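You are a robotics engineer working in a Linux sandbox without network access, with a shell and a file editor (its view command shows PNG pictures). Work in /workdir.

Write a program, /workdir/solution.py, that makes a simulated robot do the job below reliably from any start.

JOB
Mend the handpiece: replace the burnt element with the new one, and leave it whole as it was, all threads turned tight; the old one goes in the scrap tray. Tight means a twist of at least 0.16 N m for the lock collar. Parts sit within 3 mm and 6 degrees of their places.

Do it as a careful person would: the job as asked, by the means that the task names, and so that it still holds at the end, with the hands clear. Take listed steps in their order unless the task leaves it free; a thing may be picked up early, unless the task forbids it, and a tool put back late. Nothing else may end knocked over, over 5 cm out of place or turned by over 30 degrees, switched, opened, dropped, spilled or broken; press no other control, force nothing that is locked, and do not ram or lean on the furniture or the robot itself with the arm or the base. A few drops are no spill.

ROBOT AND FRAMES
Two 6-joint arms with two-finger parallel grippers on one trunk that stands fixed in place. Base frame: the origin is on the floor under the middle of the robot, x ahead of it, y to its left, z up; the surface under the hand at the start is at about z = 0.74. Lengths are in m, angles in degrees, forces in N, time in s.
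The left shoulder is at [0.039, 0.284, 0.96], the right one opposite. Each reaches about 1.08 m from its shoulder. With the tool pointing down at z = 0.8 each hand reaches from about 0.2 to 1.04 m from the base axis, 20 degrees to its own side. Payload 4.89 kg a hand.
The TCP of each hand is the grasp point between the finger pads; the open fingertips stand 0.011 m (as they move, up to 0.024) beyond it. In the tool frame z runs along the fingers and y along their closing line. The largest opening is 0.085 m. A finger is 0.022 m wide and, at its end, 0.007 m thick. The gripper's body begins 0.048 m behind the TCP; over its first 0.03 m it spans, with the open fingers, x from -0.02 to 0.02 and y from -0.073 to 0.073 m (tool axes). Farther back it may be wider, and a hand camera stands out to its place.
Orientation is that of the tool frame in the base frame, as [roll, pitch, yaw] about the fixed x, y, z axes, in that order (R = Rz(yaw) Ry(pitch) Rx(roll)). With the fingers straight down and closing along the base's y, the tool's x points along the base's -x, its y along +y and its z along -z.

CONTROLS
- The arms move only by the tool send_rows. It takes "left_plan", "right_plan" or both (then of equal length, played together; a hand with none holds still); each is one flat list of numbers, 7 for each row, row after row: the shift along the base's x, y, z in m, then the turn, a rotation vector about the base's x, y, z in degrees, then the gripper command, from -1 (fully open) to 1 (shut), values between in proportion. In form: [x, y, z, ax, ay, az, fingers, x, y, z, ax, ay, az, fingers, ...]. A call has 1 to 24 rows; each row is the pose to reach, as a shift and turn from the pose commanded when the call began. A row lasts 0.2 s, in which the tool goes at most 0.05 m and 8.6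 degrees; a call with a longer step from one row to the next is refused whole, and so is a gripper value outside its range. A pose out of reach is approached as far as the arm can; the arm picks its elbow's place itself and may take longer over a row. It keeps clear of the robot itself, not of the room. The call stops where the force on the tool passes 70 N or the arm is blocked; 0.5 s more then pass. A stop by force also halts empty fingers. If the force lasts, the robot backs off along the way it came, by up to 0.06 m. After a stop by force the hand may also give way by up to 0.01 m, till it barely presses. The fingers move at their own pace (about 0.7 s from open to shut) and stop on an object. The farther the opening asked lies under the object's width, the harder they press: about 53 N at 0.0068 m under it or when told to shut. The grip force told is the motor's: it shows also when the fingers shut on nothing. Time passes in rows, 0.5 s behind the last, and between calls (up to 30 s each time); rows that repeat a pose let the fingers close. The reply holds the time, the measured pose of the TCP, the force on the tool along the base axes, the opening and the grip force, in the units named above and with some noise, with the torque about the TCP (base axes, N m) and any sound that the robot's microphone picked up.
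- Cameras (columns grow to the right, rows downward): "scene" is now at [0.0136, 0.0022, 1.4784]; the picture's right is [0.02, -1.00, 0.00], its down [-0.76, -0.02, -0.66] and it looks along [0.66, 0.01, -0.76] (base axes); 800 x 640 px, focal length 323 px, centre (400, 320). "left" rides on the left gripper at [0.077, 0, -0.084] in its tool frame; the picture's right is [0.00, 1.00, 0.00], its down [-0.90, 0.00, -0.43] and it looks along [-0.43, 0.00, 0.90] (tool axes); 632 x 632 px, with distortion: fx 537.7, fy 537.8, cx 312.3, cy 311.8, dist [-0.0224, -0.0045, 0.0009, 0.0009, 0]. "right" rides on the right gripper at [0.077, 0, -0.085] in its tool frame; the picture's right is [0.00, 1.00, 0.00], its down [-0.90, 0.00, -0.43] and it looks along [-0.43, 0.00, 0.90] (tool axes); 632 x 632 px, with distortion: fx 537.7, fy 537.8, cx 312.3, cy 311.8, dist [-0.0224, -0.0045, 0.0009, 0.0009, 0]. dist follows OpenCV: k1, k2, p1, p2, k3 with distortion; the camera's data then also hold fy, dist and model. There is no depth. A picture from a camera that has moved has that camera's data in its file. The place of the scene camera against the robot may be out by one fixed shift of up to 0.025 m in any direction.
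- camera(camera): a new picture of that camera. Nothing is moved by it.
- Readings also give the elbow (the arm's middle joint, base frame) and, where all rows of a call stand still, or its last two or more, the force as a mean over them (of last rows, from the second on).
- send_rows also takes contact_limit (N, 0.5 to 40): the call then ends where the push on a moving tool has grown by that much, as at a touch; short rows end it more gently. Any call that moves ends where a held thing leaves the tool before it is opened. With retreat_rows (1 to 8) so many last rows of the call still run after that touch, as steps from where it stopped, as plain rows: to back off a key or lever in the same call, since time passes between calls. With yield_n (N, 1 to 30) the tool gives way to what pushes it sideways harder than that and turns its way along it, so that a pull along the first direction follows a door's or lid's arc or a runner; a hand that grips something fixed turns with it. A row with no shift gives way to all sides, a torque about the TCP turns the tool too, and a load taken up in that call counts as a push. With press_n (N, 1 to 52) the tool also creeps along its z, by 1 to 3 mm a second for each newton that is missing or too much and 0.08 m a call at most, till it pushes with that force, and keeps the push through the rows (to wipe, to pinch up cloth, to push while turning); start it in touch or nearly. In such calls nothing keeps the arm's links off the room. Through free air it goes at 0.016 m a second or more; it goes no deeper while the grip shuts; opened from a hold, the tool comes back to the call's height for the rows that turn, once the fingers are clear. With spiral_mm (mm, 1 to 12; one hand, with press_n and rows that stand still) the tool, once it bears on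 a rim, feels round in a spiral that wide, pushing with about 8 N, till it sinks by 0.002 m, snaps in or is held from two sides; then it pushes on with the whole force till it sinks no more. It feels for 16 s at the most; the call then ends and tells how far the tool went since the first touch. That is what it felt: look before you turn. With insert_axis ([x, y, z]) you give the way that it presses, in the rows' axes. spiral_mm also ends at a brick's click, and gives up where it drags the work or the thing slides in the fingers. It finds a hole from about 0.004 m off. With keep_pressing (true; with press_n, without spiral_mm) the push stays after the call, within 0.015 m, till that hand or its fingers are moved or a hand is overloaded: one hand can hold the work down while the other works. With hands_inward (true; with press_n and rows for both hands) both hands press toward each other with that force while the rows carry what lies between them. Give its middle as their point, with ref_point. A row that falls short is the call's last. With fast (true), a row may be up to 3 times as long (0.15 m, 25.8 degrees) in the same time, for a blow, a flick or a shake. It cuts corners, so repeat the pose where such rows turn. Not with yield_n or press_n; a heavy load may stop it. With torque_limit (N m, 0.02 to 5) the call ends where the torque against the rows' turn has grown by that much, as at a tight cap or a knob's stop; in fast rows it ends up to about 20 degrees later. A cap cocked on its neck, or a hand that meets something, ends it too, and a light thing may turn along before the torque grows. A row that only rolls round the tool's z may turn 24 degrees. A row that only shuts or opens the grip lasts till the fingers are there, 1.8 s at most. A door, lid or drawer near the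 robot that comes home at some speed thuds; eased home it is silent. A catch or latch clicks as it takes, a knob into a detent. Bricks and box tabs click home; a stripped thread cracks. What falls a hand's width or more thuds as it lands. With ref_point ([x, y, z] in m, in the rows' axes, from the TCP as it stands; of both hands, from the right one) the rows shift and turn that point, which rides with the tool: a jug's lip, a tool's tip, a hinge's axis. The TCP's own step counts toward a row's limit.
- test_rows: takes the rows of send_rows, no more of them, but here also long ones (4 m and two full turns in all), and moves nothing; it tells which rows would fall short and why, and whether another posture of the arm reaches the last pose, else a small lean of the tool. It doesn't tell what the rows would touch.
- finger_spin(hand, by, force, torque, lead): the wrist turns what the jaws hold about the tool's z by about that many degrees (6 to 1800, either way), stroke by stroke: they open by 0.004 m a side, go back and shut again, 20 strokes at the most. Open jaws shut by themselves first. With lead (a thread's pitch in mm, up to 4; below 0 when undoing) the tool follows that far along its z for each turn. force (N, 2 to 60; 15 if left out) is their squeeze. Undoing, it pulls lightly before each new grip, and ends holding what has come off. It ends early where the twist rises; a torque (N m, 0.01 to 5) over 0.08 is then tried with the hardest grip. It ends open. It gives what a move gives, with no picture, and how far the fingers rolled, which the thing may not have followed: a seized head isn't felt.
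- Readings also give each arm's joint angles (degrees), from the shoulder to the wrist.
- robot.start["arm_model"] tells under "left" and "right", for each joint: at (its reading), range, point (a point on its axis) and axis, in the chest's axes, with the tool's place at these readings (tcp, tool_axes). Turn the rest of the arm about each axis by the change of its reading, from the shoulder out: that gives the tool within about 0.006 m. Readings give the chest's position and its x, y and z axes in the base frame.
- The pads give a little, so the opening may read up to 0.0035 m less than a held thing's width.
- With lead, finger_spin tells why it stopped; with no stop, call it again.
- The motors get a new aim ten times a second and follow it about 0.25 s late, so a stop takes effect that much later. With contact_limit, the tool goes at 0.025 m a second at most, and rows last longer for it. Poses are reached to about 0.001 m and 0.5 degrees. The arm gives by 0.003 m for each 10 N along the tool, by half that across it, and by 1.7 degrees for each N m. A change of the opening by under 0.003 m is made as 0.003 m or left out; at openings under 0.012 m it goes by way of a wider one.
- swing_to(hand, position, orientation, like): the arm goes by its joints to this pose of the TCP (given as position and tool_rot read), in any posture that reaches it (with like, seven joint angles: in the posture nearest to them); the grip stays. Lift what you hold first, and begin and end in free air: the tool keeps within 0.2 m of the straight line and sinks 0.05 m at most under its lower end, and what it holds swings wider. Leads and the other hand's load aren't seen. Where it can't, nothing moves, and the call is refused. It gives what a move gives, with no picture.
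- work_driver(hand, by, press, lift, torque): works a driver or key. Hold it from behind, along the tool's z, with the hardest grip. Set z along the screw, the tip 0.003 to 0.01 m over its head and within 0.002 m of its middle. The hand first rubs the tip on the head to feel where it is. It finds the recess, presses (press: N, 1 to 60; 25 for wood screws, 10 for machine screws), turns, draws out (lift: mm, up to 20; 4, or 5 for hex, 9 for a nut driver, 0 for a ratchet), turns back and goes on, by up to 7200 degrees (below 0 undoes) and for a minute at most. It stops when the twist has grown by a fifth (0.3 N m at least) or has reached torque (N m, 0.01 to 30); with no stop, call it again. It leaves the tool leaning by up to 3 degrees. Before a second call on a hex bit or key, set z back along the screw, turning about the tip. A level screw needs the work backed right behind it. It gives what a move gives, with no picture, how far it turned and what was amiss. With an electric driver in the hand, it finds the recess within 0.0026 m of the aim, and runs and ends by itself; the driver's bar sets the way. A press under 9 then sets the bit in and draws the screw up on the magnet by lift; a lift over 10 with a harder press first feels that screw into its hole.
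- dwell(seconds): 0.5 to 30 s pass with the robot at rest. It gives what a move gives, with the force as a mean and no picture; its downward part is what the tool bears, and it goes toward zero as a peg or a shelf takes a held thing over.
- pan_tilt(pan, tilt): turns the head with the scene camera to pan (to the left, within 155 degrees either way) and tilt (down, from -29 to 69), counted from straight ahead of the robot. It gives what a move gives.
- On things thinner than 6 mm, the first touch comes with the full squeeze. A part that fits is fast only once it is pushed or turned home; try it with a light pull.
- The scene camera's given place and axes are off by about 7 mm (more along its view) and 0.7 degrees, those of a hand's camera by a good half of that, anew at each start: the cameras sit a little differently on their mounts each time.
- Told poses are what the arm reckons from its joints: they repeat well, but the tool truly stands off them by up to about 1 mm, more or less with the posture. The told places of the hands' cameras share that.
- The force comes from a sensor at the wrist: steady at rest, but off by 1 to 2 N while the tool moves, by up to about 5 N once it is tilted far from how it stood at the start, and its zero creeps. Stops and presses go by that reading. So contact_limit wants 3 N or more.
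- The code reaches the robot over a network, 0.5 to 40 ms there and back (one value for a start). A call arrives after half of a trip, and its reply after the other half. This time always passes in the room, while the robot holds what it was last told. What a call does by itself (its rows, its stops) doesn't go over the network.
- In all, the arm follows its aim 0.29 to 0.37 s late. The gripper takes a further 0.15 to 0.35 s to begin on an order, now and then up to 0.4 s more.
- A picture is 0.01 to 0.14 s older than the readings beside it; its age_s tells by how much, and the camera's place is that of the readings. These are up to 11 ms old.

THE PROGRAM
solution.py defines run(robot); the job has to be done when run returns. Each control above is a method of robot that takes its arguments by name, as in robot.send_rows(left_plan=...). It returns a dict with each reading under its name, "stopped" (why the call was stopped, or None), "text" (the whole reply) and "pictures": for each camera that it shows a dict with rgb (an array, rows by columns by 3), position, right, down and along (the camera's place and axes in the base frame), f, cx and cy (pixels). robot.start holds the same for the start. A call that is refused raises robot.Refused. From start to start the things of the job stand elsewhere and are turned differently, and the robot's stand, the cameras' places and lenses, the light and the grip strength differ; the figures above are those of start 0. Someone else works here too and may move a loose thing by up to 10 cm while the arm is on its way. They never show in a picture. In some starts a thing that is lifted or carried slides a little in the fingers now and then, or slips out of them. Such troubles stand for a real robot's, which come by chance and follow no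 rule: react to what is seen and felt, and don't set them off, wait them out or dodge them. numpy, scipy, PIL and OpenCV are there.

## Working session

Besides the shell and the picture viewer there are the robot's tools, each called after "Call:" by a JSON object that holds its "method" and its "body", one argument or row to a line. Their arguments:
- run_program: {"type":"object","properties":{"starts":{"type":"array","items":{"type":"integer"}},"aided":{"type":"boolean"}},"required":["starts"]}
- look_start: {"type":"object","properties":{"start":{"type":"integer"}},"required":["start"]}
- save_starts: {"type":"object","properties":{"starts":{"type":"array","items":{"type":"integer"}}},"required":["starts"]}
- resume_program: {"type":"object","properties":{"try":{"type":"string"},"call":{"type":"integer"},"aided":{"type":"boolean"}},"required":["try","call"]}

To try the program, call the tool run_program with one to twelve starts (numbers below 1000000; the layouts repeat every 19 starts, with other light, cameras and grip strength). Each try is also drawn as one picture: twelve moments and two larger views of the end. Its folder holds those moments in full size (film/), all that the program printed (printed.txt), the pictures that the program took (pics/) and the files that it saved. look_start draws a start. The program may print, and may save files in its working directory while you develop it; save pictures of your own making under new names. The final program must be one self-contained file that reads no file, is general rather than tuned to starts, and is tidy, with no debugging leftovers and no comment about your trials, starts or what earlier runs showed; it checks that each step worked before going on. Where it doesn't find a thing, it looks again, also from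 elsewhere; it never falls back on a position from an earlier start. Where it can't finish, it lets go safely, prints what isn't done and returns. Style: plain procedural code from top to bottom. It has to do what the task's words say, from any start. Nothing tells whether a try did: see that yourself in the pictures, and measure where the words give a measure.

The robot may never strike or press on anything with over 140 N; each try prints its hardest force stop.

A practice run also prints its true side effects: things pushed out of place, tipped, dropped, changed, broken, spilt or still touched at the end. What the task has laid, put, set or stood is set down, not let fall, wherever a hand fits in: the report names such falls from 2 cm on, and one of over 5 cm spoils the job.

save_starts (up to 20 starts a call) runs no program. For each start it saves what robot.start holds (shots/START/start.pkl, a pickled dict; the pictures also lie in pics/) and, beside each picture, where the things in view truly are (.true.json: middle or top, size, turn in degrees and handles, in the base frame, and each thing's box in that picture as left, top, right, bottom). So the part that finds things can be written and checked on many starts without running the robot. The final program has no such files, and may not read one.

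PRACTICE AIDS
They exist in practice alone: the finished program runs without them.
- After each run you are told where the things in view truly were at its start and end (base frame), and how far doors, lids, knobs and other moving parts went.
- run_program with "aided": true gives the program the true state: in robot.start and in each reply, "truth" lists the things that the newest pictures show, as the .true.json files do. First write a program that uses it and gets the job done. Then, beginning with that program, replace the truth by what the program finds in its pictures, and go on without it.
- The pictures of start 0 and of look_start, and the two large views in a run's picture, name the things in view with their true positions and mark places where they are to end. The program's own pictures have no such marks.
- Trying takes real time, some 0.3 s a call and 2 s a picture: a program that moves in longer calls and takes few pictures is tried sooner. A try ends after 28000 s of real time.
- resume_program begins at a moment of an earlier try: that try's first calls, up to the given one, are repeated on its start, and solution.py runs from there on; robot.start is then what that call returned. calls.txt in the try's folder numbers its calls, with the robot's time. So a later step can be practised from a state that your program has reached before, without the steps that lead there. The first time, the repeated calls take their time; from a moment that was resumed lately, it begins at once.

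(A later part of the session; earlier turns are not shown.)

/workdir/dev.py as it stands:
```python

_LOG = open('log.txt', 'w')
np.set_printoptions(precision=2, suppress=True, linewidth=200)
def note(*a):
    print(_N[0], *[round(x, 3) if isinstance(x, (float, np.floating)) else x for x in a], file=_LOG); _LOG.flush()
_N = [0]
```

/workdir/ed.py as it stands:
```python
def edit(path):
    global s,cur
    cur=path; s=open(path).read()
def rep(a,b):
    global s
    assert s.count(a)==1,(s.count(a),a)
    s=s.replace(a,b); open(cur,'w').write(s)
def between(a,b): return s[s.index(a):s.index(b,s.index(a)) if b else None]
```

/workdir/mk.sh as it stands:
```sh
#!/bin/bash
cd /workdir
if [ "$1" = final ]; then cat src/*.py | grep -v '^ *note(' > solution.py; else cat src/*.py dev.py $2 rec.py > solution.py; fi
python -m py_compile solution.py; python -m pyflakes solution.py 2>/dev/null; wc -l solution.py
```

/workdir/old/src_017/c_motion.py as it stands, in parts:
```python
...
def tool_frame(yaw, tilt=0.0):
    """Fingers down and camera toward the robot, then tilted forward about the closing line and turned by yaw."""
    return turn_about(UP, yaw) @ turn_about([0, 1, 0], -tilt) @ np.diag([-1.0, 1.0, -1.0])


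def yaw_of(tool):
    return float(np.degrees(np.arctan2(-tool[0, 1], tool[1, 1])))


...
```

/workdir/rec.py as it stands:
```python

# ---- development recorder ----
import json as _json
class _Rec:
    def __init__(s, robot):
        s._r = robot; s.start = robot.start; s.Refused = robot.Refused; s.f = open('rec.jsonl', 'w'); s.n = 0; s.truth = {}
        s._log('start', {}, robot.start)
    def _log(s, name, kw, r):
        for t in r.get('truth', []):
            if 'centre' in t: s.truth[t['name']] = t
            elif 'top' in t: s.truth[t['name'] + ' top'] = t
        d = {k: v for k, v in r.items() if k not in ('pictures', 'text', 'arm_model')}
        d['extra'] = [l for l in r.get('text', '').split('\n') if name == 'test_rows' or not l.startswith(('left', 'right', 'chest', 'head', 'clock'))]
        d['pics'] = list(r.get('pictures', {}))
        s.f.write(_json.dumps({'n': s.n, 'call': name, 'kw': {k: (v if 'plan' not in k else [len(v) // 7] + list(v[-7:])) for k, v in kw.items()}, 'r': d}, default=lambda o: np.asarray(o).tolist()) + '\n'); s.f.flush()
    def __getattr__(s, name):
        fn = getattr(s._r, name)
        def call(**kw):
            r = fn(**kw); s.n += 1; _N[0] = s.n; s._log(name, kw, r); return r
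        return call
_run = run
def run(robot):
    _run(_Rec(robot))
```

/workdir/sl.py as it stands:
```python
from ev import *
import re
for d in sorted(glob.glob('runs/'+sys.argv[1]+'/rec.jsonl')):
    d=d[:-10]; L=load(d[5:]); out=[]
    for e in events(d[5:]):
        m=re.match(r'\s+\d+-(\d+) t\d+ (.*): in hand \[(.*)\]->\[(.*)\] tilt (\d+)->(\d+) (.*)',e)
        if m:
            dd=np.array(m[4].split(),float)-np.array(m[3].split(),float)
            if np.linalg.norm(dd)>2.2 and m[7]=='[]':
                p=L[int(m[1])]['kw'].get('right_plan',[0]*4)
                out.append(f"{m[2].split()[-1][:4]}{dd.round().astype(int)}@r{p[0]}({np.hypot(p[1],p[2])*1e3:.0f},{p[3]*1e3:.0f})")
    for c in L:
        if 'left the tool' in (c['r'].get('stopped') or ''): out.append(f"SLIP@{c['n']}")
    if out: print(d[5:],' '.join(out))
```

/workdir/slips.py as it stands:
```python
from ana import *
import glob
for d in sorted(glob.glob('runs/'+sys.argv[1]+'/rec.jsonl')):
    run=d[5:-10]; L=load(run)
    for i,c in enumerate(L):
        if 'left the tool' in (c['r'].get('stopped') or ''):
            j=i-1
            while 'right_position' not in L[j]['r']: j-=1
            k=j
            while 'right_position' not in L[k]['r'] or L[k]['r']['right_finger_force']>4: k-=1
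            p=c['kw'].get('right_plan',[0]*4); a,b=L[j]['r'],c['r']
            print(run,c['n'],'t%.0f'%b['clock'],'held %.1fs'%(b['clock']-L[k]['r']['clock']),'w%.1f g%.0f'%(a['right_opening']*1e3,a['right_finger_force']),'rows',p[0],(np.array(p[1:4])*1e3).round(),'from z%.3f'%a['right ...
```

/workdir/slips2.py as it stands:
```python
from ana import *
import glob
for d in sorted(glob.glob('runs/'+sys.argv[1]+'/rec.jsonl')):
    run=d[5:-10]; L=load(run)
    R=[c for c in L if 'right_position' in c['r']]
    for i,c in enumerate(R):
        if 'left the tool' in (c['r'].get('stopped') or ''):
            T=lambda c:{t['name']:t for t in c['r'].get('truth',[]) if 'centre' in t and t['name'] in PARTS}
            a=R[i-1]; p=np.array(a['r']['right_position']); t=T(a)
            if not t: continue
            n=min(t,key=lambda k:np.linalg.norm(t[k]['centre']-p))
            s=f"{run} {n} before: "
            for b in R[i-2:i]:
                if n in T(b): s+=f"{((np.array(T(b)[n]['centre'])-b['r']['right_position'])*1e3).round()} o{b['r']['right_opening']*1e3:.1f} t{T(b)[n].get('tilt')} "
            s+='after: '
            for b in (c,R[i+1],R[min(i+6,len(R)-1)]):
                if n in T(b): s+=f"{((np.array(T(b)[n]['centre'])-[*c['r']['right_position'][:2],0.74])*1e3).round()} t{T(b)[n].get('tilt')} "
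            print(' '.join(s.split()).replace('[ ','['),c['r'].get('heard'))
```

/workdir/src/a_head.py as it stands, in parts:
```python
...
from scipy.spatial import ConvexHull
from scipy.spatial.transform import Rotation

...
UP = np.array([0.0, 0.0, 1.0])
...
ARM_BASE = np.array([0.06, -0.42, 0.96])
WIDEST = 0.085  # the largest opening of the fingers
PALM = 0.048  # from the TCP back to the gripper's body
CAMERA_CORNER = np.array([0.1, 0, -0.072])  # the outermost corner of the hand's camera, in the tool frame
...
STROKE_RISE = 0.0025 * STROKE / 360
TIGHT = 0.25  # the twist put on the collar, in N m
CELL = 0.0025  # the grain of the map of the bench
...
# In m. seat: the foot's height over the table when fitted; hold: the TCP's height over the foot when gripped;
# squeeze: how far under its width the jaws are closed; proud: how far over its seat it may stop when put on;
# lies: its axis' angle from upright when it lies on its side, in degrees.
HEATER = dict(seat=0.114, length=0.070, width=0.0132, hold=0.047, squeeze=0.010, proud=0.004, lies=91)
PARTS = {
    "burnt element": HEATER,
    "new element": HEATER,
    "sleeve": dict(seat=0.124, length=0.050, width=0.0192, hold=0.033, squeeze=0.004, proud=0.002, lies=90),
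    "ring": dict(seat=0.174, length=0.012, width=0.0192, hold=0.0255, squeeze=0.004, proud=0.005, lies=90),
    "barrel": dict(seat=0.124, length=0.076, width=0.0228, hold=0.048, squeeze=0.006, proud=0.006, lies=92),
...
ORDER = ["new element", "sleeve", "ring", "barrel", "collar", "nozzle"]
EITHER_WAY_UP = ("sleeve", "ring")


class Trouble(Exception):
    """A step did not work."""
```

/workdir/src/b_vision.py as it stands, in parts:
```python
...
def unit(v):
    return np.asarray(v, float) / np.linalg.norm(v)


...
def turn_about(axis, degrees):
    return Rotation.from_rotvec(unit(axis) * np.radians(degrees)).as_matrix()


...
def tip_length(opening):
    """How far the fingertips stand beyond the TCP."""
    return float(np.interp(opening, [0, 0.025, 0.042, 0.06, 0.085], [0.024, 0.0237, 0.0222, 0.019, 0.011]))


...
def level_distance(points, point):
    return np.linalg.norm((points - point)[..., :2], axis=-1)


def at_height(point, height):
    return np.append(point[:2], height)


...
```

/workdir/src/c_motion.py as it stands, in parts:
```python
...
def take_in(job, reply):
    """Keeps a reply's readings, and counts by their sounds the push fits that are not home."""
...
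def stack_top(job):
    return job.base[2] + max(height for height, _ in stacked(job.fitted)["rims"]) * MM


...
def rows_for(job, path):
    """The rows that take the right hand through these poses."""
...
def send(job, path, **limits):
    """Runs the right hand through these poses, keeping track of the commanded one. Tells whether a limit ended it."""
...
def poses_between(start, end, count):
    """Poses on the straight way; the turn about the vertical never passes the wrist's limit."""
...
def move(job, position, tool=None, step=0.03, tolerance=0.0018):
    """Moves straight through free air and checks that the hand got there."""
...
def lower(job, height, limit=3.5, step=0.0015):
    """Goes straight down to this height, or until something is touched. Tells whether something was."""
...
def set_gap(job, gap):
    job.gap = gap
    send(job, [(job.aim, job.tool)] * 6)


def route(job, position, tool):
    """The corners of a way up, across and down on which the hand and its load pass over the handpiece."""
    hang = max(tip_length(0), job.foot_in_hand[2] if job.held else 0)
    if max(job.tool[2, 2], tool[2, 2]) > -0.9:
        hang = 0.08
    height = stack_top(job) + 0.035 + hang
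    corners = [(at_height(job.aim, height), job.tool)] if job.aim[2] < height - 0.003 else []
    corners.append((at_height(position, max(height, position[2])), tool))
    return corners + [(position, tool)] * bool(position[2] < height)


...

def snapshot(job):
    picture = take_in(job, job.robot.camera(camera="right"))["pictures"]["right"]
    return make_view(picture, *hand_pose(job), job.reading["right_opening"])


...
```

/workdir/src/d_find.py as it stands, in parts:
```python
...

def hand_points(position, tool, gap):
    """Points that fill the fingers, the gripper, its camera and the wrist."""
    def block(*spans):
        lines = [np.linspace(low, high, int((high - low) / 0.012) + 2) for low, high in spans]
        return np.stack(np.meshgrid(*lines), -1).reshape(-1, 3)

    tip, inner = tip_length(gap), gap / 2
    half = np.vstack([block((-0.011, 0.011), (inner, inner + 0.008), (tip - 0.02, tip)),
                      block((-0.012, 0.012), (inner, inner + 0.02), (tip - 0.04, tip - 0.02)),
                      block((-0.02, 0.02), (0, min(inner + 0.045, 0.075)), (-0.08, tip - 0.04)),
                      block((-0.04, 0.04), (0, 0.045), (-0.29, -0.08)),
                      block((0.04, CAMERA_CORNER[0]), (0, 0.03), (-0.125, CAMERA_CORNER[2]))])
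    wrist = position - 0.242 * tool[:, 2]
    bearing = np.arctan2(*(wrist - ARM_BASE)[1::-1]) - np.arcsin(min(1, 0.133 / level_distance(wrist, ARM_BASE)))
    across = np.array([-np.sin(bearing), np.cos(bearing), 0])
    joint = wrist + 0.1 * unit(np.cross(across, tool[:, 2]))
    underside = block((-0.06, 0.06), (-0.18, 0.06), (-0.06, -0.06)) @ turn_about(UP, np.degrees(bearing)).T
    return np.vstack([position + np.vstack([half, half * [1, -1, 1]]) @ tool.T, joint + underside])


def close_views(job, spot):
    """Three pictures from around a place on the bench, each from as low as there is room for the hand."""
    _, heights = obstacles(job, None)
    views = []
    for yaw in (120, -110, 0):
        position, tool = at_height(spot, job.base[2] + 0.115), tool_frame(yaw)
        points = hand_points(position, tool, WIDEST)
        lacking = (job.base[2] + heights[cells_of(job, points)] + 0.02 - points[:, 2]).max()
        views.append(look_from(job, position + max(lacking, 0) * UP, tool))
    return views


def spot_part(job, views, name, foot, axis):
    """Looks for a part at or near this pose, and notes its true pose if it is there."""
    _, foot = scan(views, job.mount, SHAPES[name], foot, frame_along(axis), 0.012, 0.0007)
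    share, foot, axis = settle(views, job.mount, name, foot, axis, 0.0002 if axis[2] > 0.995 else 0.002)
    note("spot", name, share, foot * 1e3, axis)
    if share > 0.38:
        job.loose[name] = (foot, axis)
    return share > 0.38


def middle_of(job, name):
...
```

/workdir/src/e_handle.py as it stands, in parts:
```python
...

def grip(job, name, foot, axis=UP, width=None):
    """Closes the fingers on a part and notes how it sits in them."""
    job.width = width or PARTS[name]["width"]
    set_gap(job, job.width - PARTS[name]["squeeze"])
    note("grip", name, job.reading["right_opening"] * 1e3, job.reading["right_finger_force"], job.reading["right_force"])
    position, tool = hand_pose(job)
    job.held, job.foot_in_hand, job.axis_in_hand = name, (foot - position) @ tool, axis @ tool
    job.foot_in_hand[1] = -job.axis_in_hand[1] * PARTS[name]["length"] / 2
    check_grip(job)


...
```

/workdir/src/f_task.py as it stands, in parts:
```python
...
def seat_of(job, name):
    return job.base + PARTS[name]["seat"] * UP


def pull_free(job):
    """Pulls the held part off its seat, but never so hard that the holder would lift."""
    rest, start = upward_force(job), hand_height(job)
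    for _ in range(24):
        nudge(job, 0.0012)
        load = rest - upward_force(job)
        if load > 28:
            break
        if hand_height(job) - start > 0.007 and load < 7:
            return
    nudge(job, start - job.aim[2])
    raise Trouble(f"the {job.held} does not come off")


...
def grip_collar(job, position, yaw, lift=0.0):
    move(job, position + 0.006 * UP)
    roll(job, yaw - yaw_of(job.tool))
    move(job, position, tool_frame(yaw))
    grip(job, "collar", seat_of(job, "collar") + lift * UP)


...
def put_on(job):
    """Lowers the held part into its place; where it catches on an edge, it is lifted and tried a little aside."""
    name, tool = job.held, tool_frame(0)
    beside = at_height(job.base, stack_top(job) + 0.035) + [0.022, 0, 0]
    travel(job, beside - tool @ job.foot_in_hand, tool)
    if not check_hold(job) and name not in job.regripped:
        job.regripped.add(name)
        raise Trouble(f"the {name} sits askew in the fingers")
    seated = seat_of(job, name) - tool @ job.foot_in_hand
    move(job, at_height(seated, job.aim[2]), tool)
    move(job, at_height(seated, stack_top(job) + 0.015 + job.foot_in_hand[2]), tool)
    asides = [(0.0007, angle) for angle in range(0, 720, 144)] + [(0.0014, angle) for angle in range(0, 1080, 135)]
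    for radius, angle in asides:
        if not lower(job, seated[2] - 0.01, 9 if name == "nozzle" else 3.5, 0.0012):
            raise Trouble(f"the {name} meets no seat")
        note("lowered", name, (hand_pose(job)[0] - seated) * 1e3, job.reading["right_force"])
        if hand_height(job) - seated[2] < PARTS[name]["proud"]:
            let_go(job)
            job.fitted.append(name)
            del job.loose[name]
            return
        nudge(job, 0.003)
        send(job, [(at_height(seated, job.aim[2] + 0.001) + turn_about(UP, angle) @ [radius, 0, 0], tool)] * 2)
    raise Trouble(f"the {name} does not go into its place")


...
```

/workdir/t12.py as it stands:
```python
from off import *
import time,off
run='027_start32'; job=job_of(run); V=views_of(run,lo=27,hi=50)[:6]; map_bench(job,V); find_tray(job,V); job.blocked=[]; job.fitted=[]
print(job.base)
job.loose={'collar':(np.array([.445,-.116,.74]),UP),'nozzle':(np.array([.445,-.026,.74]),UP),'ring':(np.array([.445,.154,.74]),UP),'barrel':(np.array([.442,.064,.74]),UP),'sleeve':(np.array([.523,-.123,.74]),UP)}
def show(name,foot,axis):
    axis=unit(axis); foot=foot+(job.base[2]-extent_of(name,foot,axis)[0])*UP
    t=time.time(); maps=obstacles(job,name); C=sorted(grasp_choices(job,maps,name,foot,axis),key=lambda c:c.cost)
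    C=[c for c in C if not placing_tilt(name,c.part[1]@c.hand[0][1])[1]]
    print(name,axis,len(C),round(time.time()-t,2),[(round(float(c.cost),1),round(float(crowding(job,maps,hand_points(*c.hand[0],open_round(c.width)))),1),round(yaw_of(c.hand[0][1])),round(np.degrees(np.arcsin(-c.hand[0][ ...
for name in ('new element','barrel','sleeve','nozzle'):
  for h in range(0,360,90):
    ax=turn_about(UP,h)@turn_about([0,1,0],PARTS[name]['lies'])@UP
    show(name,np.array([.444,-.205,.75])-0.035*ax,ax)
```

```bash
cd /workdir && cat > drops.py <<'E'
import glob,re,sys,numpy as np
D={}
for f in sorted(glob.glob('runs/'+sys.argv[1]+'/log.txt')):
    last=None
    for l in open(f):
        if ' DROP ' in l: last=(l.split("'")[1],np.array(l.split('[')[1].split(']')[0].split(),float))
        if ' STOCK ' in l and last:
            t=np.array(l.split('true')[1].split('[')[1].split(']')[0].split(),float)
            D.setdefault(last[0],[]).append('h%d:%d%s'%(last[1][2],np.linalg.norm((t-last[1])[:2]),' OFF'*bool(t[2]<-20))); last=None
for k,v in D.items(): print(k,v)
E
python drops.py '02[3567]*'; python ana.py 026_start28 96 100 nozzle | cut -c1-220;  python ana.py 027_start28 988 990 nozzle | cut -c1-220; for s in 100 104 107; do grep camera runs/028_start$s/calls.txt | awk '{printf "%s ", $1}' | cut -d' ' -f19-; done
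```

```text
barrel ['h276:161', 'h254:0', 'h235:0', 'h276:331', 'h147:0', 'h286:356 OFF', 'h235:0', 'h245:0', 'h287:94', 'h209:70', 'h232:62', 'h287:49', 'h269:16']
sleeve ['h255:51', 'h105:0', 'h68:0', 'h241:1', 'h265:27', 'h265:25', 'h252:42', 'h252:19', 'h176:40', 'h232:1', 'h138:34', 'h251:36']
ring ['h234:13', 'h205:14', 'h234:38', 'h234:0', 'h244:147', 'h244:1', 'h244:140', 'h244:31', 'h244:161', 'h214:288', 'h82:6', 'h224:0', 'h165:1', 'h206:230', 'h105:51']
collar ['h254:77', 'h254:400 OFF', 'h232:1', 'h177:203', 'h265:124', 'h257:17', 'h226:0', 'h265:24']
new element ['h209:142', 'h220:17', 'h219:22', 'h205:66', 'h152:0', 'h152:0']
burnt element ['h210:20', 'h239:12', 'h182:11', 'h210:11', 'h238:51']
nozzle ['h110:41', 'h249:7', 'h249:124', 'h250:56', 'h260:0', 'h260:36', 'h172:92', 'h73:40', 'h182:31', 'h204:59', 'h162:69']
96 send_r r3(0.0,0.0,14.1|0) t126 [0.5579,-0.0152,0.9761] [179.9,0.0,-179.8] F[0.3,0.5,0.7] Tz-0.02 o26.6 g45  <nozz [0.558,-0.015,0.972] y-93.0 t0>
97 test_r r18(-170.0,-0.1,-211.9|-0) every row is in reach <nozz [0.558,-0.015,0.972] y-93.0 t0>
98 send_r r2(0.0,0.0,23.1|0) t127 [0.558,-0.0153,0.9992] [179.9,0.0,-179.8] F[-0.2,0.6,-0.1] Tz-0.02 o26.6 g45  <nozz [0.558,-0.015,0.995] y-93.0 t0>
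99 send_r r7(-170.1,-0.1,0.0|-0) t129 [0.3877,-0.0156,0.9995] [179.9,-0.2,179.7] F[0.7,0.4,0.3] Tz-0.01 o26.6 g44  <nozz [0.388,-0.015,0.995] y-93.0 t0>
100 send_r r8(0.1,0.0,-195.0|0) t130 [0.3884,-0.0162,0.8375] [180.0,-0.3,179.7] F[0.8,1.0,0.4] Tz0.0 o17.3 g0 heard: thud stopped in row 6: the held thing left the tool <nozz [0.258,0.11,0.753] y-147.0 t115>
988 send_r r5(0.0,0.0,30.0|0) t1618 [0.3851,-0.0126,0.7923] [179.5,-60.1,135.9] F[-0.1,1.5,1.1] Tz0.04 o26.3 g53  <nozz [0.388,-0.016,0.78] y-127.0 t110>
989 test_r r18(-5.0,5.2,-28.0|-0) every row is in reach <nozz [0.388,-0.016,0.78] y-127.0 t110>
990 send_r r15(0.0,0.0,262.1|0) t1620 [0.3848,-0.013,0.9339] [179.4,-59.7,135.8] F[0.5,1.5,2.0] Tz0.09 o17.3 g0 heard: thud stopped in row 8: the held thing left the tool <nozz [0.533,-0.16,0.756] y41.0 t102>
110 115 173 178 205 210 236 241 267 270 273 276 279 282 286 291 318 321 324 327 330 333 337 342 347 353 358 369 391 396 401 407 412 423 434 439 444 450 455 467 470 473 476 479 482 486 492 497 502 507 512 518 523 534 549 554 559 565 570 582 599 604 609 615 620 631 686 691 696 701 706 712 717 728 756 761 765 768 771 774 777 780 
109 114 173 178 206 211 237 242 264 267 270 273 276 279 283 289 294 298 301 304 307 310 313 317 322 350 353 356 359 362 365 369 374 379 385 390 401 423 428 433 439 444 467 473 478 489 500 505 510 516 521 532 547 552 557 563 568 580 597 602 607 613 618 629 684 689 694 699 704 710 715 726 753 758 762 765 768 771 774 777 
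117 122 181 186 213 218 245 250 276 279 282 285 288 291 295 300 326 329 332 335 338 341 345 350 355 361 366 377 398 403 408 414 419 430 486 489 492 495 498 501 512 517 522 528 533 544 561 566 571 577 582 593 608 613 618 624 629 641 658 663 668 674 679 691 694 697 700 703 706 710 716 721 726 731 736 742 747 758 811 816 821 826 831 837 842 853 883 888 892 895 898 901 904 907 
```

```bash
cd /workdir && cat > ins.py <<'E'
import glob,sys,numpy as np
from collections import defaultdict
S=defaultdict(list)
for f in sorted(glob.glob('runs/'+sys.argv[1]+'/log.txt')):
    for l in open(f):
        w=l.split()
        if w[1]=='hold':
            cur=[]; 
            if abs(float(w[-1]))<5: S[' '.join(w[2:-2])].append(cur)
        if w[1]=='lowered': cur.append(np.array(l.split('[')[1].split(']')[0].split(),float))
for k,v in S.items():
    v=[c for c in v if c]
    print(k,'tries',[len(c) for c in v]); print('   last z',np.round([c[-1][2] for c in v],1).tolist())
    if len(sys.argv)>2:
      for c in v:
        if 1<len(c)<13: print('     ',' '.join('(%.1f,%.1f|%.1f)'%tuple(p) for p in c))
E
python ins.py '02[2-9]*' 1
```

```text
new element tries [1, 1, 1, 1, 3, 1, 1, 1, 1, 1, 1, 1, 3, 1, 1, 1, 1, 2, 1, 2, 3, 1, 1, 1]
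   last z [1.2, 1.0, 0.9, 2.6, 2.4, 1.4, 0.9, 3.8, 2.8, 0.7, 1.6, 1.4, 1.0, 1.3, 1.0, 1.1, 1.0, -0.2, 3.2, 1.3, 1.1, 1.2, 1.0, 1.3]
      (-0.2,-0.0|9.0) (0.5,-0.0|9.0) (-0.2,0.3|2.4)
      (0.3,0.6|7.8) (0.3,-0.2|7.7) (-0.3,-0.1|1.0)
      (0.3,0.2|6.8) (0.2,0.2|-0.1)
      (0.4,0.1|7.8) (0.6,-0.1|1.3)
      (0.1,0.1|7.8) (0.8,0.0|9.0) (-0.6,0.1|1.1)
sleeve tries [4, 1, 1, 1, 1, 1, 1, 1, 1, 1, 2, 1, 1, 1, 1, 1, 2, 1, 1, 1, 1, 13, 3, 13, 3]
   last z [-0.2, -0.4, -0.5, -0.5, 0.2, -0.0, 0.1, 0.1, 0.3, -0.1, -0.3, -0.1, 0.2, -0.5, -1.9, 0.2, -0.2, -0.3, -0.2, -0.3, -0.2, 4.0, -0.4, 4.0, -0.5]
      (0.1,0.4|3.5) (1.2,-0.5|4.0) (-1.0,0.3|4.0) (0.1,-0.5|-0.1)
      (0.2,0.9|3.9) (0.1,-0.1|-0.3)
      (0.3,0.0|3.2) (0.1,0.2|-0.2)
      (0.1,0.2|3.3) (0.6,0.3|3.4) (-0.4,0.4|-0.4)
      (0.3,0.2|3.1) (-0.1,0.0|3.2) (-0.1,0.2|-0.5)
ring tries [1, 1, 3, 1, 1, 1, 1, 1, 2, 1, 1, 1, 1, 1, 1, 1, 1, 3, 2, 3, 1, 1, 1, 1]
   last z [-0.3, -0.4, 2.3, -0.2, 0.0, -0.1, 0.0, -0.4, -0.0, 0.5, -0.4, 0.2, 0.4, 0.0, -0.2, -0.1, -0.1, 0.3, -0.2, -0.0, 0.1, -0.1, -0.0, 0.3]
      (0.2,-0.0|8.8) (0.9,0.1|9.8) (-0.6,0.3|2.3)
      (0.5,0.1|8.7) (0.2,0.1|-0.0)
      (0.2,-0.2|8.0) (0.4,0.2|8.3) (-0.3,0.2|0.3)
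      (0.3,0.1|8.4) (0.3,0.1|-0.2)
      (0.3,0.3|8.4) (0.5,0.5|8.6) (-0.1,0.1|-0.0)
barrel tries [2, 1, 1, 1, 4, 1, 1, 13, 1, 1, 1, 1, 3, 5, 1, 1, 1, 1, 1, 1, 3, 1, 1]
   last z [-0.2, 1.0, -0.1, -0.1, -0.1, 0.3, -0.4, 17.1, 2.0, 1.3, -0.4, 0.2, -0.5, 0.2, -0.5, -0.2, 0.0, -0.3, -0.3, -0.9, -0.0, -0.4, -0.5]
      (0.4,0.5|47.4) (0.6,-0.2|-0.2)
      (-0.2,0.5|59.6) (0.9,-0.4|59.4) (-0.8,-0.0|61.8) (0.3,-0.2|-0.1)
      (0.4,0.1|47.1) (0.4,0.3|47.0) (-0.5,0.8|-0.5)
      (-0.1,0.2|59.4) (0.9,-0.8|59.5) (-0.1,0.8|59.5) (-0.0,-0.0|59.5) (0.2,0.2|0.2)
      (0.7,0.2|59.4) (0.6,-0.6|59.3) (-0.1,1.2|-0.0)
collar tries [1, 1, 1, 1, 1, 1, 1, 1, 1, 1, 1, 1, 1, 1, 1, 1, 1, 1, 1, 1, 1]
   last z [7.0, 7.1, 7.7, 7.4, 6.3, 7.0, 7.2, 7.7, 7.7, 7.6, 7.4, 7.2, 7.5, 7.5, 7.4, 6.8, 7.8, 7.2, 7.1, 7.3, 7.2]
nozzle tries [1, 1, 1, 1, 1, 1, 1, 1, 1, 1, 1, 1, 1, 1, 1, 1, 1, 1, 1]
   last z [5.6, 5.9, 7.1, 4.6, 4.7, 5.9, 5.5, 5.3, 8.6, 5.1, 7.8, 7.3, 5.5, 5.0, 7.6, 7.6, 7.7, 8.4, 7.7]
```

```bash
cd /workdir
python - <<'E'
from ed import *
edit('src/a_head.py')
rep('''TIGHT = 0.25''','''LIGHT, FIRM = 0.004, 0.011  # how far under a part's width the jaws are closed to carry it, and to pull or turn it
TIGHT = 0.25''')
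rep('''# squeeze: how far under its width the jaws are closed; proud: how far over its seat it may stop when put on;
# lies: its axis' angle from upright when it lies on its side, in degrees.''','''# proud: how far over its seat it may stop when put on; lies: its axis' angle from upright on its side, in degrees.''')
import ed,re
open('src/a_head.py','w').write(re.sub(r' squeeze=0\.\d+,','',ed.s))
edit('src/a_head.py')
rep('''EITHER_WAY_UP = ("sleeve", "ring")
''','''EITHER_WAY_UP = ("sleeve", "ring")
PUSH_FITS = ("burnt element", "new element", "nozzle")
''')

edit('src/d_find.py')
rep(between('def hand_points','def close_views'),'')
edit('src/c_motion.py')
rep(between('def route','def snapshot'),'''def block(*spans):
    """Points that fill a box."""
    lines = [np.linspace(low, high, int((high - low) / 0.012) + 2) for low, high in spans]
    return np.stack(np.meshgrid(*lines), -1).reshape(-1, 3)


def gripper_points(gap):
    """Points that fill the fingers, the gripper and its camera, in the tool frame."""
    tip, inner = tip_length(gap), gap / 2
    half = np.vstack([block((-0.011, 0.011), (inner, inner + 0.008), (tip - 0.02, tip)),
                      block((-0.012, 0.012), (inner, inner + 0.02), (tip - 0.04, tip - 0.02)),
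                      block((-0.02, 0.02), (0, min(inner + 0.045, 0.075)), (-0.08, tip - 0.04)),
                      block((0.04, CAMERA_CORNER[0]), (0, 0.03), (-0.125, CAMERA_CORNER[2]))])
    return np.vstack([half, half * [1, -1, 1]])


def arm_posture(position, tool):
    """For this pose of the hand: the elbow, the knuckle of the wrist, and the direction of their two hinges."""
    wrist = position - 0.242 * tool[:, 2]
    bearing = np.arctan2(*(wrist - ARM_BASE)[1::-1]) - np.arcsin(min(1, 0.133 / level_distance(wrist, ARM_BASE)))
    across = np.array([-np.sin(bearing), np.cos(bearing), 0])
    knuckle = wrist + 0.1 * unit(np.cross(across, tool[:, 2]))
    span = knuckle - 0.133 * across - ARM_BASE
    rise = np.arccos(np.clip((0.425 ** 2 - 0.392 ** 2 + span @ span) / (2 * 0.425 * np.linalg.norm(span)), -1, 1))
    return ARM_BASE + 0.425 * turn_about(across, -np.degrees(rise)) @ unit(span), knuckle, across


def hand_points(position, tool, gap):
    """Points that fill the hand and the underside of the wrist."""
    _, knuckle, across = arm_posture(position, tool)
    hand = np.vstack([gripper_points(gap), block((-0.04, 0.04), (-0.045, 0.045), (-0.29, -0.08))])
    underside = block((-0.06, 0.06), (-0.18, 0.06), (-0.06, -0.06)) @ [np.cross(across, UP), across, UP]
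    return np.vstack([position + hand @ tool.T, knuckle + underside])


def arm_clearance(position, tool):
    """How near the open gripper or its camera comes to the middle line of its own wrist and forearm."""
    elbow, knuckle, across = arm_posture(position, tool)
    line = np.vstack([np.linspace(knuckle, knuckle - 0.17 * across, 15),
                      np.linspace(knuckle - 0.133 * across, elbow, 30)])
    return cdist(position + gripper_points(WIDEST) @ tool.T, line).min()


def route(job, position, tool):
    """The corners of a way up, across and down on which the hand and its load pass over the handpiece.

    A steeply tilted hand is righted before it is turned.
    """
    steep = [frame[2, 2] > -0.9 for frame in (job.tool, tool)]
    hang = 0.08 if any(steep) else max(tip_length(0), job.foot_in_hand[2] if job.held else 0)
    height = stack_top(job) + 0.035 + hang
    here, there = (at_height(place, max(height, place[2])) for place in (job.aim, position))
    corners = [(here, job.tool, job.aim[2] < height - 0.003),
               (here, tool_frame(yaw_of(job.tool)), steep[0]),
               (there, tool_frame(yaw_of(tool)), steep[1]),
               (there, tool, True),
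               (position, tool, position[2] < height)]
    return [(place, frame) for place, frame, needed in corners if needed]


def travel(job, position, tool):
    step = 0.02 if job.held else 0.03
    for corner in route(job, position, tool)[:-1]:
        move(job, *corner, step, 0.015)
    move(job, position, tool, step)


def within_reach(job, position, tool):
    corners, path = route(job, position, tool), [(job.aim, job.tool)]
    if min(arm_clearance(*corner) for corner in corners[-2:]) < ARM_MARGIN:
        return False
    for corner in corners:
        path += poses_between(path[-1], corner, min(6, 24 // len(corners)))
    return "every row is in reach" in take_in(job, job.robot.test_rows(right_plan=rows_for(job, path[1:])))["text"]


''')
edit('src/a_head.py')
rep('''from scipy.spatial.transform''','''from scipy.spatial.distance import cdist
from scipy.spatial.transform''')
rep('''WIDEST =''','''ARM_MARGIN = 0.085  # how far the gripper is kept from the middle line of its own forearm
WIDEST =''')
edit('src/e_handle.py')
rep('def grip(job, name, foot, axis=UP, width=None):','def grip(job, name, foot, axis=UP, width=None, squeeze=LIGHT):')
rep('job.width - PARTS[name]["squeeze"]','job.width - squeeze')
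edit('src/f_task.py')
rep('''seat_of(job, "collar") + lift * UP)''','''seat_of(job, "collar") + lift * UP, squeeze=FIRM)''')
rep('''    pull_free(job)
    job.fitted.pop()
''','''    if name in PUSH_FITS:
        set_gap(job, job.width - FIRM)
    pull_free(job)
    set_gap(job, job.width - LIGHT)
    job.fitted.pop()
''')
rep(between('    asides = ','        if not lower(job, seated'),'''    for attempt in range(18):
''')
rep('9 if name == "nozzle"','7 if name == "nozzle"')
rep(between('        send(job, [(at_height(seated','    raise Trouble(f"the {name} does not go'),'''        aside = turn_about(UP, 137.5 * attempt) @ [-0.00033 * np.sqrt(attempt + 1), 0, 0]
        send(job, [(at_height(seated, job.aim[2] + 0.001) + aside, tool)] * 2)
''')
E
cat > t16.py <<'E'
from off import *
p=np.array([0.3499, 0.0853, 0.8249])
print('hit',arm_clearance(p,tool_frame(165,-60.5)))
print(arm_posture(np.array([0.3845, 0.0887, 0.7793]),tool_frame(0))[0]*1e3,'true 219 -253 1317')
for P in ([0.37,0.08,0.78],[0.42,-0.1,0.78],[0.42,-0.1,1.05],[0.57,-0.1,0.9]):
  print(P)
  for t in (-60,-45,-30,0,30,45,60): print('%4d'%t,' '.join('%3d'%(arm_clearance(np.array(P),tool_frame(y,t))*1e3) for y in range(-135,210,30)))
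E
python t16.py; grep -h "choice" runs/02[79]*/log.txt | sed 's/  */ /g' | grep -v '(0, 0)\] 0' | awk '{print $4,$5}' | sort | uniq -c | sort -rn | head -8
```

```text
hit 0.05855365547079504
[ 224.06 -257.46 1316.78] true 219 -253 1317
[0.37, 0.08, 0.78]
 -60 180 174 150 127 117 117 117  94  54  23  59 105
 -45 180 172 151 132 120 117 117  97  68  46  94 126
 -30 180 171 153 135 124 117 117 102  85  74 117 144
   0 180 173 158 142 130 118 117 117 119 136 150 167
  30 180 176 164 142 126 118 117 119 133 149 165 176
  45 180 168 156 127  94 111 116 119 134 154 170 178
  60 180 159 141 113  59  98 116 118 135 162 175 179
[0.42, -0.1, 0.78]
 -60 178 154 129 118 117 117 106  72  39  51  77 142
 -45 176 155 134 123 117 117 107  79  55  68 107 158
 -30 176 158 139 127 118 117 109  91  74  94 135 165
   0 178 163 147 133 122 117 117 117 128 144 161 175
  30 178 170 153 129 122 115 117 129 145 161 173 180
  45 173 162 143 105 107 112 117 131 150 167 177 180
  60 168 147 131  81  77 108 117 132 159 173 179 180
[0.42, -0.1, 1.05]
 -60 178 154 129 118 117 117  97  65  39  51  77 151
 -45 176 155 134 123 117 117 107  79  55  68 107 158
 -30 176 158 139 127 118 117 109  91  74  94 135 165
   0 178 163 147 133 122 117 117 117 128 144 161 175
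  30 178 170 153 129 122 115 117 129 145 161 173 180
  45 173 162 143 105 107 112 117 131 150 167 177 180
  60 161 147 131  81  77 108 117 132 159 173 179 180
[0.57, -0.1, 0.9]
 -60 177 155 129 118 117 117  91  58  28  60  96 171
 -45 174 154 134 122 117 117 101  70  46  92 121 172
 -30 174 156 137 126 117 117 105  87  73 112 142 174
   0 175 160 144 131 119 117 117 118 132 147 164 178
  30 177 166 145 126 119 115 118 131 146 163 175 180
  45 170 158 132  96 111 115 117 132 151 168 178 180
  60 159 142 119  60  96 113 117 131 158 173 179 180
     11 [(-30, 0)]
     10 [(180, 0)]
     10 [(0, 60)]
      8 [(-45, 0)]
      5 [(1, 0)]
      4 [(30, 0)]
      3 [(15, -60)]
      2 [(75, -31)]
```

```bash
cd /workdir && python t12.py | cut -c1-150 | head -2 && ./mk.sh dev
```

```text
[ 0.61 -0.03  0.74]
new element [ 1.    0.   -0.02] 16 0.12 [(8.0, 0.0, 180, 30, -61), (8.4, 0.1, 180, 30, -61), (8.5, 0.0, 180, 30, -61), (9.4, 0.1, 0, -30, 61)]
1492 solution.py
```

Call:
{"method": "run_program", "body": {
  "starts": [3,21,28,35,106,107,110],
  "aided": true
}}

```text
start 3: the program ran to its end; ended at 1559 s after 1002 calls; force stops 0; side effects: none; picture: runs/033_start3/film.png
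truly, at the start (base frame, m): steel barrel middle [0.582, -0.091, 0.902], turned -84.0 degrees; new element middle [0.567, -0.248, 0.779], turned -114.0 degrees; lock collar middle [0.582, -0.091, 0.865], turned -84.0 degrees; air nozzle middle [0.582, -0.091, 0.948], turned -84.0 degrees; scrap tray top [0.57, 0.11, 0.744], turned -86.0 degrees; scrap tray middle [0.57, 0.11, 0.754], turned -86.0 degrees; clamped handle middle [0.582, -0.091, 0.802], turned -84.0 degrees; spares tray middle [0.576, -0.307, 0.75], turned -114.0 degrees
truly, at the end (base frame, m): steel barrel middle [0.582, -0.091, 0.902], turned 160.0 degrees; lock collar middle [0.582, -0.091, 0.865], turned 42.0 degrees; air nozzle middle [0.583, -0.091, 0.948], turned -83.0 degrees; burnt element middle [0.568, 0.108, 0.752], turned -150.0 degrees; scrap tray top [0.57, 0.11, 0.744], turned -86.0 degrees; clamped handle middle [0.582, -0.091, 0.802], turned -84.0 degrees; spares tray middle [0.576, -0.307, 0.75], turned -114.0 degrees
Trouble: the hand can't get to its place.
Trouble: the hand can't get round the collar.
Trouble: the hand can't get round the collar.
Trouble: the hand can't get round the collar.
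Trouble: the hand can't get round the collar.
Trouble: the hand can't get round the collar.
Trouble: the hand can't get round the collar.
Trouble: the hand can't get round the collar.
The handpiece is mended.

start 21: the program ran to its end; ended at 1255 s after 730 calls; force stops 0; side effects: none; picture: runs/033_start21/film.png
truly, at the start (base frame, m): steel barrel middle [0.569, -0.097, 0.902], turned -87.0 degrees; new element middle [0.565, -0.231, 0.779], turned -105.0 degrees; lock collar middle [0.569, -0.097, 0.865], turned -87.0 degrees; air nozzle middle [0.569, -0.097, 0.948], turned -87.0 degrees; scrap tray top [0.534, 0.094, 0.744], turned -67.0 degrees; clamped handle middle [0.569, -0.097, 0.802], turned -87.0 degrees; scrap tray middle [0.534, 0.094, 0.754], turned -67.0 degrees; spares tray middle [0.583, -0.287, 0.75], turned -105.0 degrees
truly, at the end (base frame, m): steel barrel middle [0.57, -0.096, 0.902], turned -86.0 degrees; lock collar middle [0.569, -0.097, 0.865], turned 40.0 degrees; air nozzle middle [0.57, -0.096, 0.948], turned -86.0 degrees; burnt element middle [0.534, 0.095, 0.752], turned -135.0 degrees; scrap tray top [0.534, 0.094, 0.744], turned -67.0 degrees; clamped handle middle [0.569, -0.097, 0.802], turned -87.0 degrees; spares tray middle [0.583, -0.287, 0.75], turned -105.0 degrees
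The handpiece is mended.

start 28: the program ran to its end; ended at 2386 s after 1417 calls; force stops 0; side effects: heater nozzle on the floor; picture: runs/033_start28/film.png
truly, at the start (base frame, m): steel barrel middle [0.558, -0.015, 0.902], turned -93.0 degrees; new element middle [0.504, -0.184, 0.779], turned -103.0 degrees; lock collar middle [0.558, -0.015, 0.865], turned -93.0 degrees; air nozzle middle [0.558, -0.015, 0.948], turned -93.0 degrees; scrap tray top [0.583, 0.201, 0.744], turned -108.0 degrees; scrap tray middle [0.583, 0.201, 0.754], turned -108.0 degrees; spares tray middle [0.523, -0.24, 0.75], turned -103.0 degrees
truly, at the end (base frame, m): guide ring middle [0.558, -0.015, 0.92], turned -94.0 degrees; steel barrel middle [0.557, -0.015, 0.902], turned -93.0 degrees; new element middle [0.558, -0.015, 0.889], turned -103.0 degrees; lock collar middle [0.558, -0.015, 0.865], turned 39.0 degrees; burnt element middle [0.582, 0.2, 0.752], turned -180.0 degrees; scrap tray top [0.583, 0.201, 0.744], turned -108.0 degrees; clamped handle middle [0.558, -0.015, 0.802], turned -93.0 degrees; spares tray middle [0.523, -0.24, 0.75], turned -103.0 degrees
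Trouble: the nozzle is not in the fingers.
Trouble: the nozzle is not in the fingers.
Trouble: the nozzle is not in the fingers.
Trouble: the nozzle is not in the fingers.
Trouble: the nozzle is not in the fingers.
Trouble: the nozzle is not in the fingers.
Trouble: the nozzle is not in the fingers.
Trouble: the nozzle is not in the fingers.
Trouble: the nozzle is not in the fingers.
Trouble: the nozzle is not in the fingers.
Trouble: the nozzle is not in the fingers.
Trouble: the nozzle is not in the fingers.
Not done: rebuilding the handpiece with the new element; the last look at the scrap tray.

start 35: the program ran to its end; ended at 1232 s after 745 calls; force stops 0; side effects: none; picture: runs/033_start35/film.png
truly, at the start (base frame, m): steel barrel middle [0.572, -0.112, 0.902], turned -97.0 degrees; new element middle [0.525, -0.266, 0.779], turned -82.0 degrees; lock collar middle [0.572, -0.112, 0.865], turned -97.0 degrees; air nozzle middle [0.572, -0.112, 0.948], turned -97.0 degrees; scrap tray top [0.62, 0.082, 0.744], turned -80.0 degrees; spares tray middle [0.564, -0.311, 0.75], turned -82.0 degrees; scrap tray middle [0.62, 0.082, 0.754], turned -80.0 degrees; clamped handle middle [0.572, -0.112, 0.802], turned -97.0 degrees; grey barrel plug middle [0.469, -0.571, 0.745], turned 83.0 degrees; screen cloth middle [0.635, 0.385, 0.761], its own corners [[0.738, 0.381, 0.746], [0.702, 0.404, 0.741], [0.559, 0.462, 0.741], [0.638, 0.28, 0.747]], 24% lying open; red banana plug middle [0.463, -0.59, 0.745], turned 83.0 degrees
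truly, at the end (base frame, m): steel barrel middle [0.572, -0.112, 0.902], turned -97.0 degrees; lock collar middle [0.572, -0.112, 0.865], turned 27.0 degrees; air nozzle middle [0.573, -0.112, 0.949], turned -97.0 degrees; burnt element middle [0.62, 0.08, 0.752], turned -149.0 degrees; scrap tray top [0.62, 0.082, 0.744], turned -80.0 degrees; clamped handle middle [0.572, -0.112, 0.802], turned -97.0 degrees; spares tray middle [0.564, -0.311, 0.75], turned -82.0 degrees
The handpiece is mended.

start 106: the program ran to its end; ended at 1228 s after 725 calls; force stops 0; side effects: none; picture: runs/033_start106/film.png
truly, at the start (base frame, m): steel barrel middle [0.537, -0.101, 0.902], turned -92.0 degrees; new element middle [0.5, -0.227, 0.779], turned -86.0 degrees; lock collar middle [0.537, -0.101, 0.865], turned -92.0 degrees; air nozzle middle [0.537, -0.101, 0.948], turned -92.0 degrees; scrap tray top [0.518, 0.102, 0.744], turned -106.0 degrees; scrap tray middle [0.518, 0.102, 0.754], turned -106.0 degrees; clamped handle middle [0.537, -0.101, 0.802], turned -92.0 degrees; spares tray middle [0.535, -0.275, 0.75], turned -86.0 degrees; screen cloth middle [0.558, 0.398, 0.761], its own corners [[0.661, 0.403, 0.746], [0.623, 0.424, 0.741], [0.475, 0.469, 0.741], [0.569, 0.294, 0.747]], 24% lying open
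truly, at the end (base frame, m): steel barrel middle [0.537, -0.102, 0.902], turned -97.0 degrees; lock collar middle [0.537, -0.101, 0.865], turned 37.0 degrees; air nozzle middle [0.537, -0.102, 0.948], turned -92.0 degrees; burnt element middle [0.521, 0.099, 0.752], turned -30.0 degrees; scrap tray top [0.518, 0.102, 0.744], turned -106.0 degrees; clamped handle middle [0.537, -0.101, 0.802], turned -92.0 degrees; spares tray middle [0.535, -0.275, 0.75], turned -86.0 degrees
The handpiece is mended.

start 107: the program ran to its end; ended at 1260 s after 733 calls; force stops 0; side effects: none; picture: runs/033_start107/film.png
truly, at the start (base frame, m): steel barrel middle [0.555, -0.096, 0.902], turned -94.0 degrees; new element middle [0.507, -0.273, 0.779], turned -64.0 degrees; lock collar middle [0.555, -0.096, 0.865], turned -94.0 degrees; air nozzle middle [0.555, -0.096, 0.948], turned -94.0 degrees; scrap tray top [0.556, 0.105, 0.744], turned -112.0 degrees; scrap tray middle [0.556, 0.105, 0.754], turned -112.0 degrees; clamped handle middle [0.555, -0.096, 0.802], turned -94.0 degrees
truly, at the end (base frame, m): steel barrel middle [0.555, -0.096, 0.902], turned -94.0 degrees; lock collar middle [0.555, -0.096, 0.865], turned 38.0 degrees; air nozzle middle [0.556, -0.096, 0.948], turned -96.0 degrees; burnt element middle [0.557, 0.105, 0.752], turned -45.0 degrees; scrap tray top [0.556, 0.105, 0.744], turned -112.0 degrees; clamped handle middle [0.555, -0.096, 0.802], turned -94.0 degrees; spares tray middle [0.558, -0.304, 0.75], turned -64.0 degrees
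The handpiece is mended.

start 110: the program ran to its end; ended at 1302 s after 798 calls; force stops 0; side effects: none; picture: runs/033_start110/film.png
truly, at the start (base frame, m): steel barrel middle [0.552, -0.099, 0.902], turned -92.0 degrees; new element middle [0.47, -0.291, 0.779], turned -71.0 degrees; lock collar middle [0.552, -0.099, 0.865], turned -92.0 degrees; air nozzle middle [0.552, -0.099, 0.948], turned -92.0 degrees; scrap tray top [0.541, 0.068, 0.744], turned -119.0 degrees; scrap tray middle [0.541, 0.068, 0.754], turned -119.0 degrees
truly, at the end (base frame, m): steel barrel middle [0.552, -0.099, 0.902], turned -92.0 degrees; lock collar middle [0.552, -0.099, 0.865], turned 35.0 degrees; air nozzle middle [0.553, -0.099, 0.948], turned -92.0 degrees; burnt element middle [0.54, 0.069, 0.752], turned -46.0 degrees; scrap tray top [0.541, 0.067, 0.744], turned -119.0 degrees; clamped handle middle [0.552, -0.099, 0.802], turned -92.0 degrees; spares tray middle [0.517, -0.328, 0.75], turned -71.0 degrees
Trouble: the collar is not in the fingers.
The handpiece is mended.
```

```bash
cd /workdir && python slips.py '033*'; python slips2.py '033*'; python sl.py '033*'; python ins.py '033*'; grep -B4 -m3 TROUBLE runs/033_start3/log.txt | sed 's/  */ /g' | cut -c1-120; grep -B2 -A0 TROUBLE runs/033_start110/log.txt
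```

```text
033_start28 670 t1127 held 5.9s w26.6 g21 rows 12 [  0.   0. 205.] from z0.795 went [  1.  -0. 144.] grip z0.766
033_start28 743 t1240 held 9.7s w26.3 g21 rows 9 [-0.  0.  0.] from z1.055 went [0. 0. 0.] grip z0.763
033_start28 air nozzle before: [1. 0. -5.] o26.6 t0 [1. 0. -5.] o26.6 t0 after: [-56. 121. 17.] t108 [-53. 115. 10.] t110 [-53. 115. 10.] t110 thud
033_start28 air nozzle before: [2. -4. -12.] o26.3 t110 [2. -4. -13.] o26.3 t110 after: [-95. 214. 39.] t139 [259. -105. -728.] t102 [298. -94. -730.] t110 thud, thud
033_start28 SLIP@670 SLIP@743
new element tries [1, 1, 2, 1, 1, 1, 9]
   last z [1.2, 1.2, 1.2, 0.7, 1.3, 0.7, 2.8]
sleeve tries [1, 1, 1, 2, 1, 1, 1]
   last z [0.0, -0.1, -0.0, 0.1, -0.2, -0.1, -0.5]
ring tries [1, 1, 1, 1, 1, 1, 1]
   last z [-0.2, 0.1, -0.0, -0.2, -0.6, 0.2, -0.2]
barrel tries [1, 1, 1, 1, 2, 1, 1]
   last z [-0.2, -0.3, -0.5, -0.3, -0.2, -0.2, -0.4]
collar tries [1, 1, 1, 1, 1, 1, 1]
   last z [7.3, 7.0, 7.3, 7.8, 7.7, 7.2, 7.4]
nozzle tries [1, 1, 1, 1, 1, 1]
   last z [7.8, 8.9, 8.2, 5.8, 8.2, 5.9]
127 grip collar 41.6 44.1 [-0.3, 0.5, 0.0]
130 stroke 0.0 -6.6
136 grip collar 41.6 43.9 [-1.5, 0.6, 3.0]
139 stroke 0.0 -4.7
146 TROUBLE the hand can't get to its place
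--
167 peak [ 416.51 -111.52 739.9 ] 0.172
167 peak [411.51 -71.52 739.9 ] 0.154
176 follow 5 [ 0.02 -0.18 0. ] 0.973
176 offset collar 0.676 [-0.01 -0.15 3.75]
180 TROUBLE the hand can't get round the collar
--
200 spot new element 0.651 [ 566.12 -248.63 743.85] [-0. -0. 1.]
200 spot nozzle 0.864 [410.86 -91.93 739.38] [ 0. -0. 1.]
209 follow 5 [-0.03 0.02 0. ] 0.962
209 offset collar 0.668 [-0.16 -0.02 4.23]
212 TROUBLE the hand can't get round the collar
569 choice 0.0 [(0, 0)] 0
575 grip collar 37.1 0.1 [-0.6, 1.2, 1.3]
575 TROUBLE the collar is not in the fingers
```

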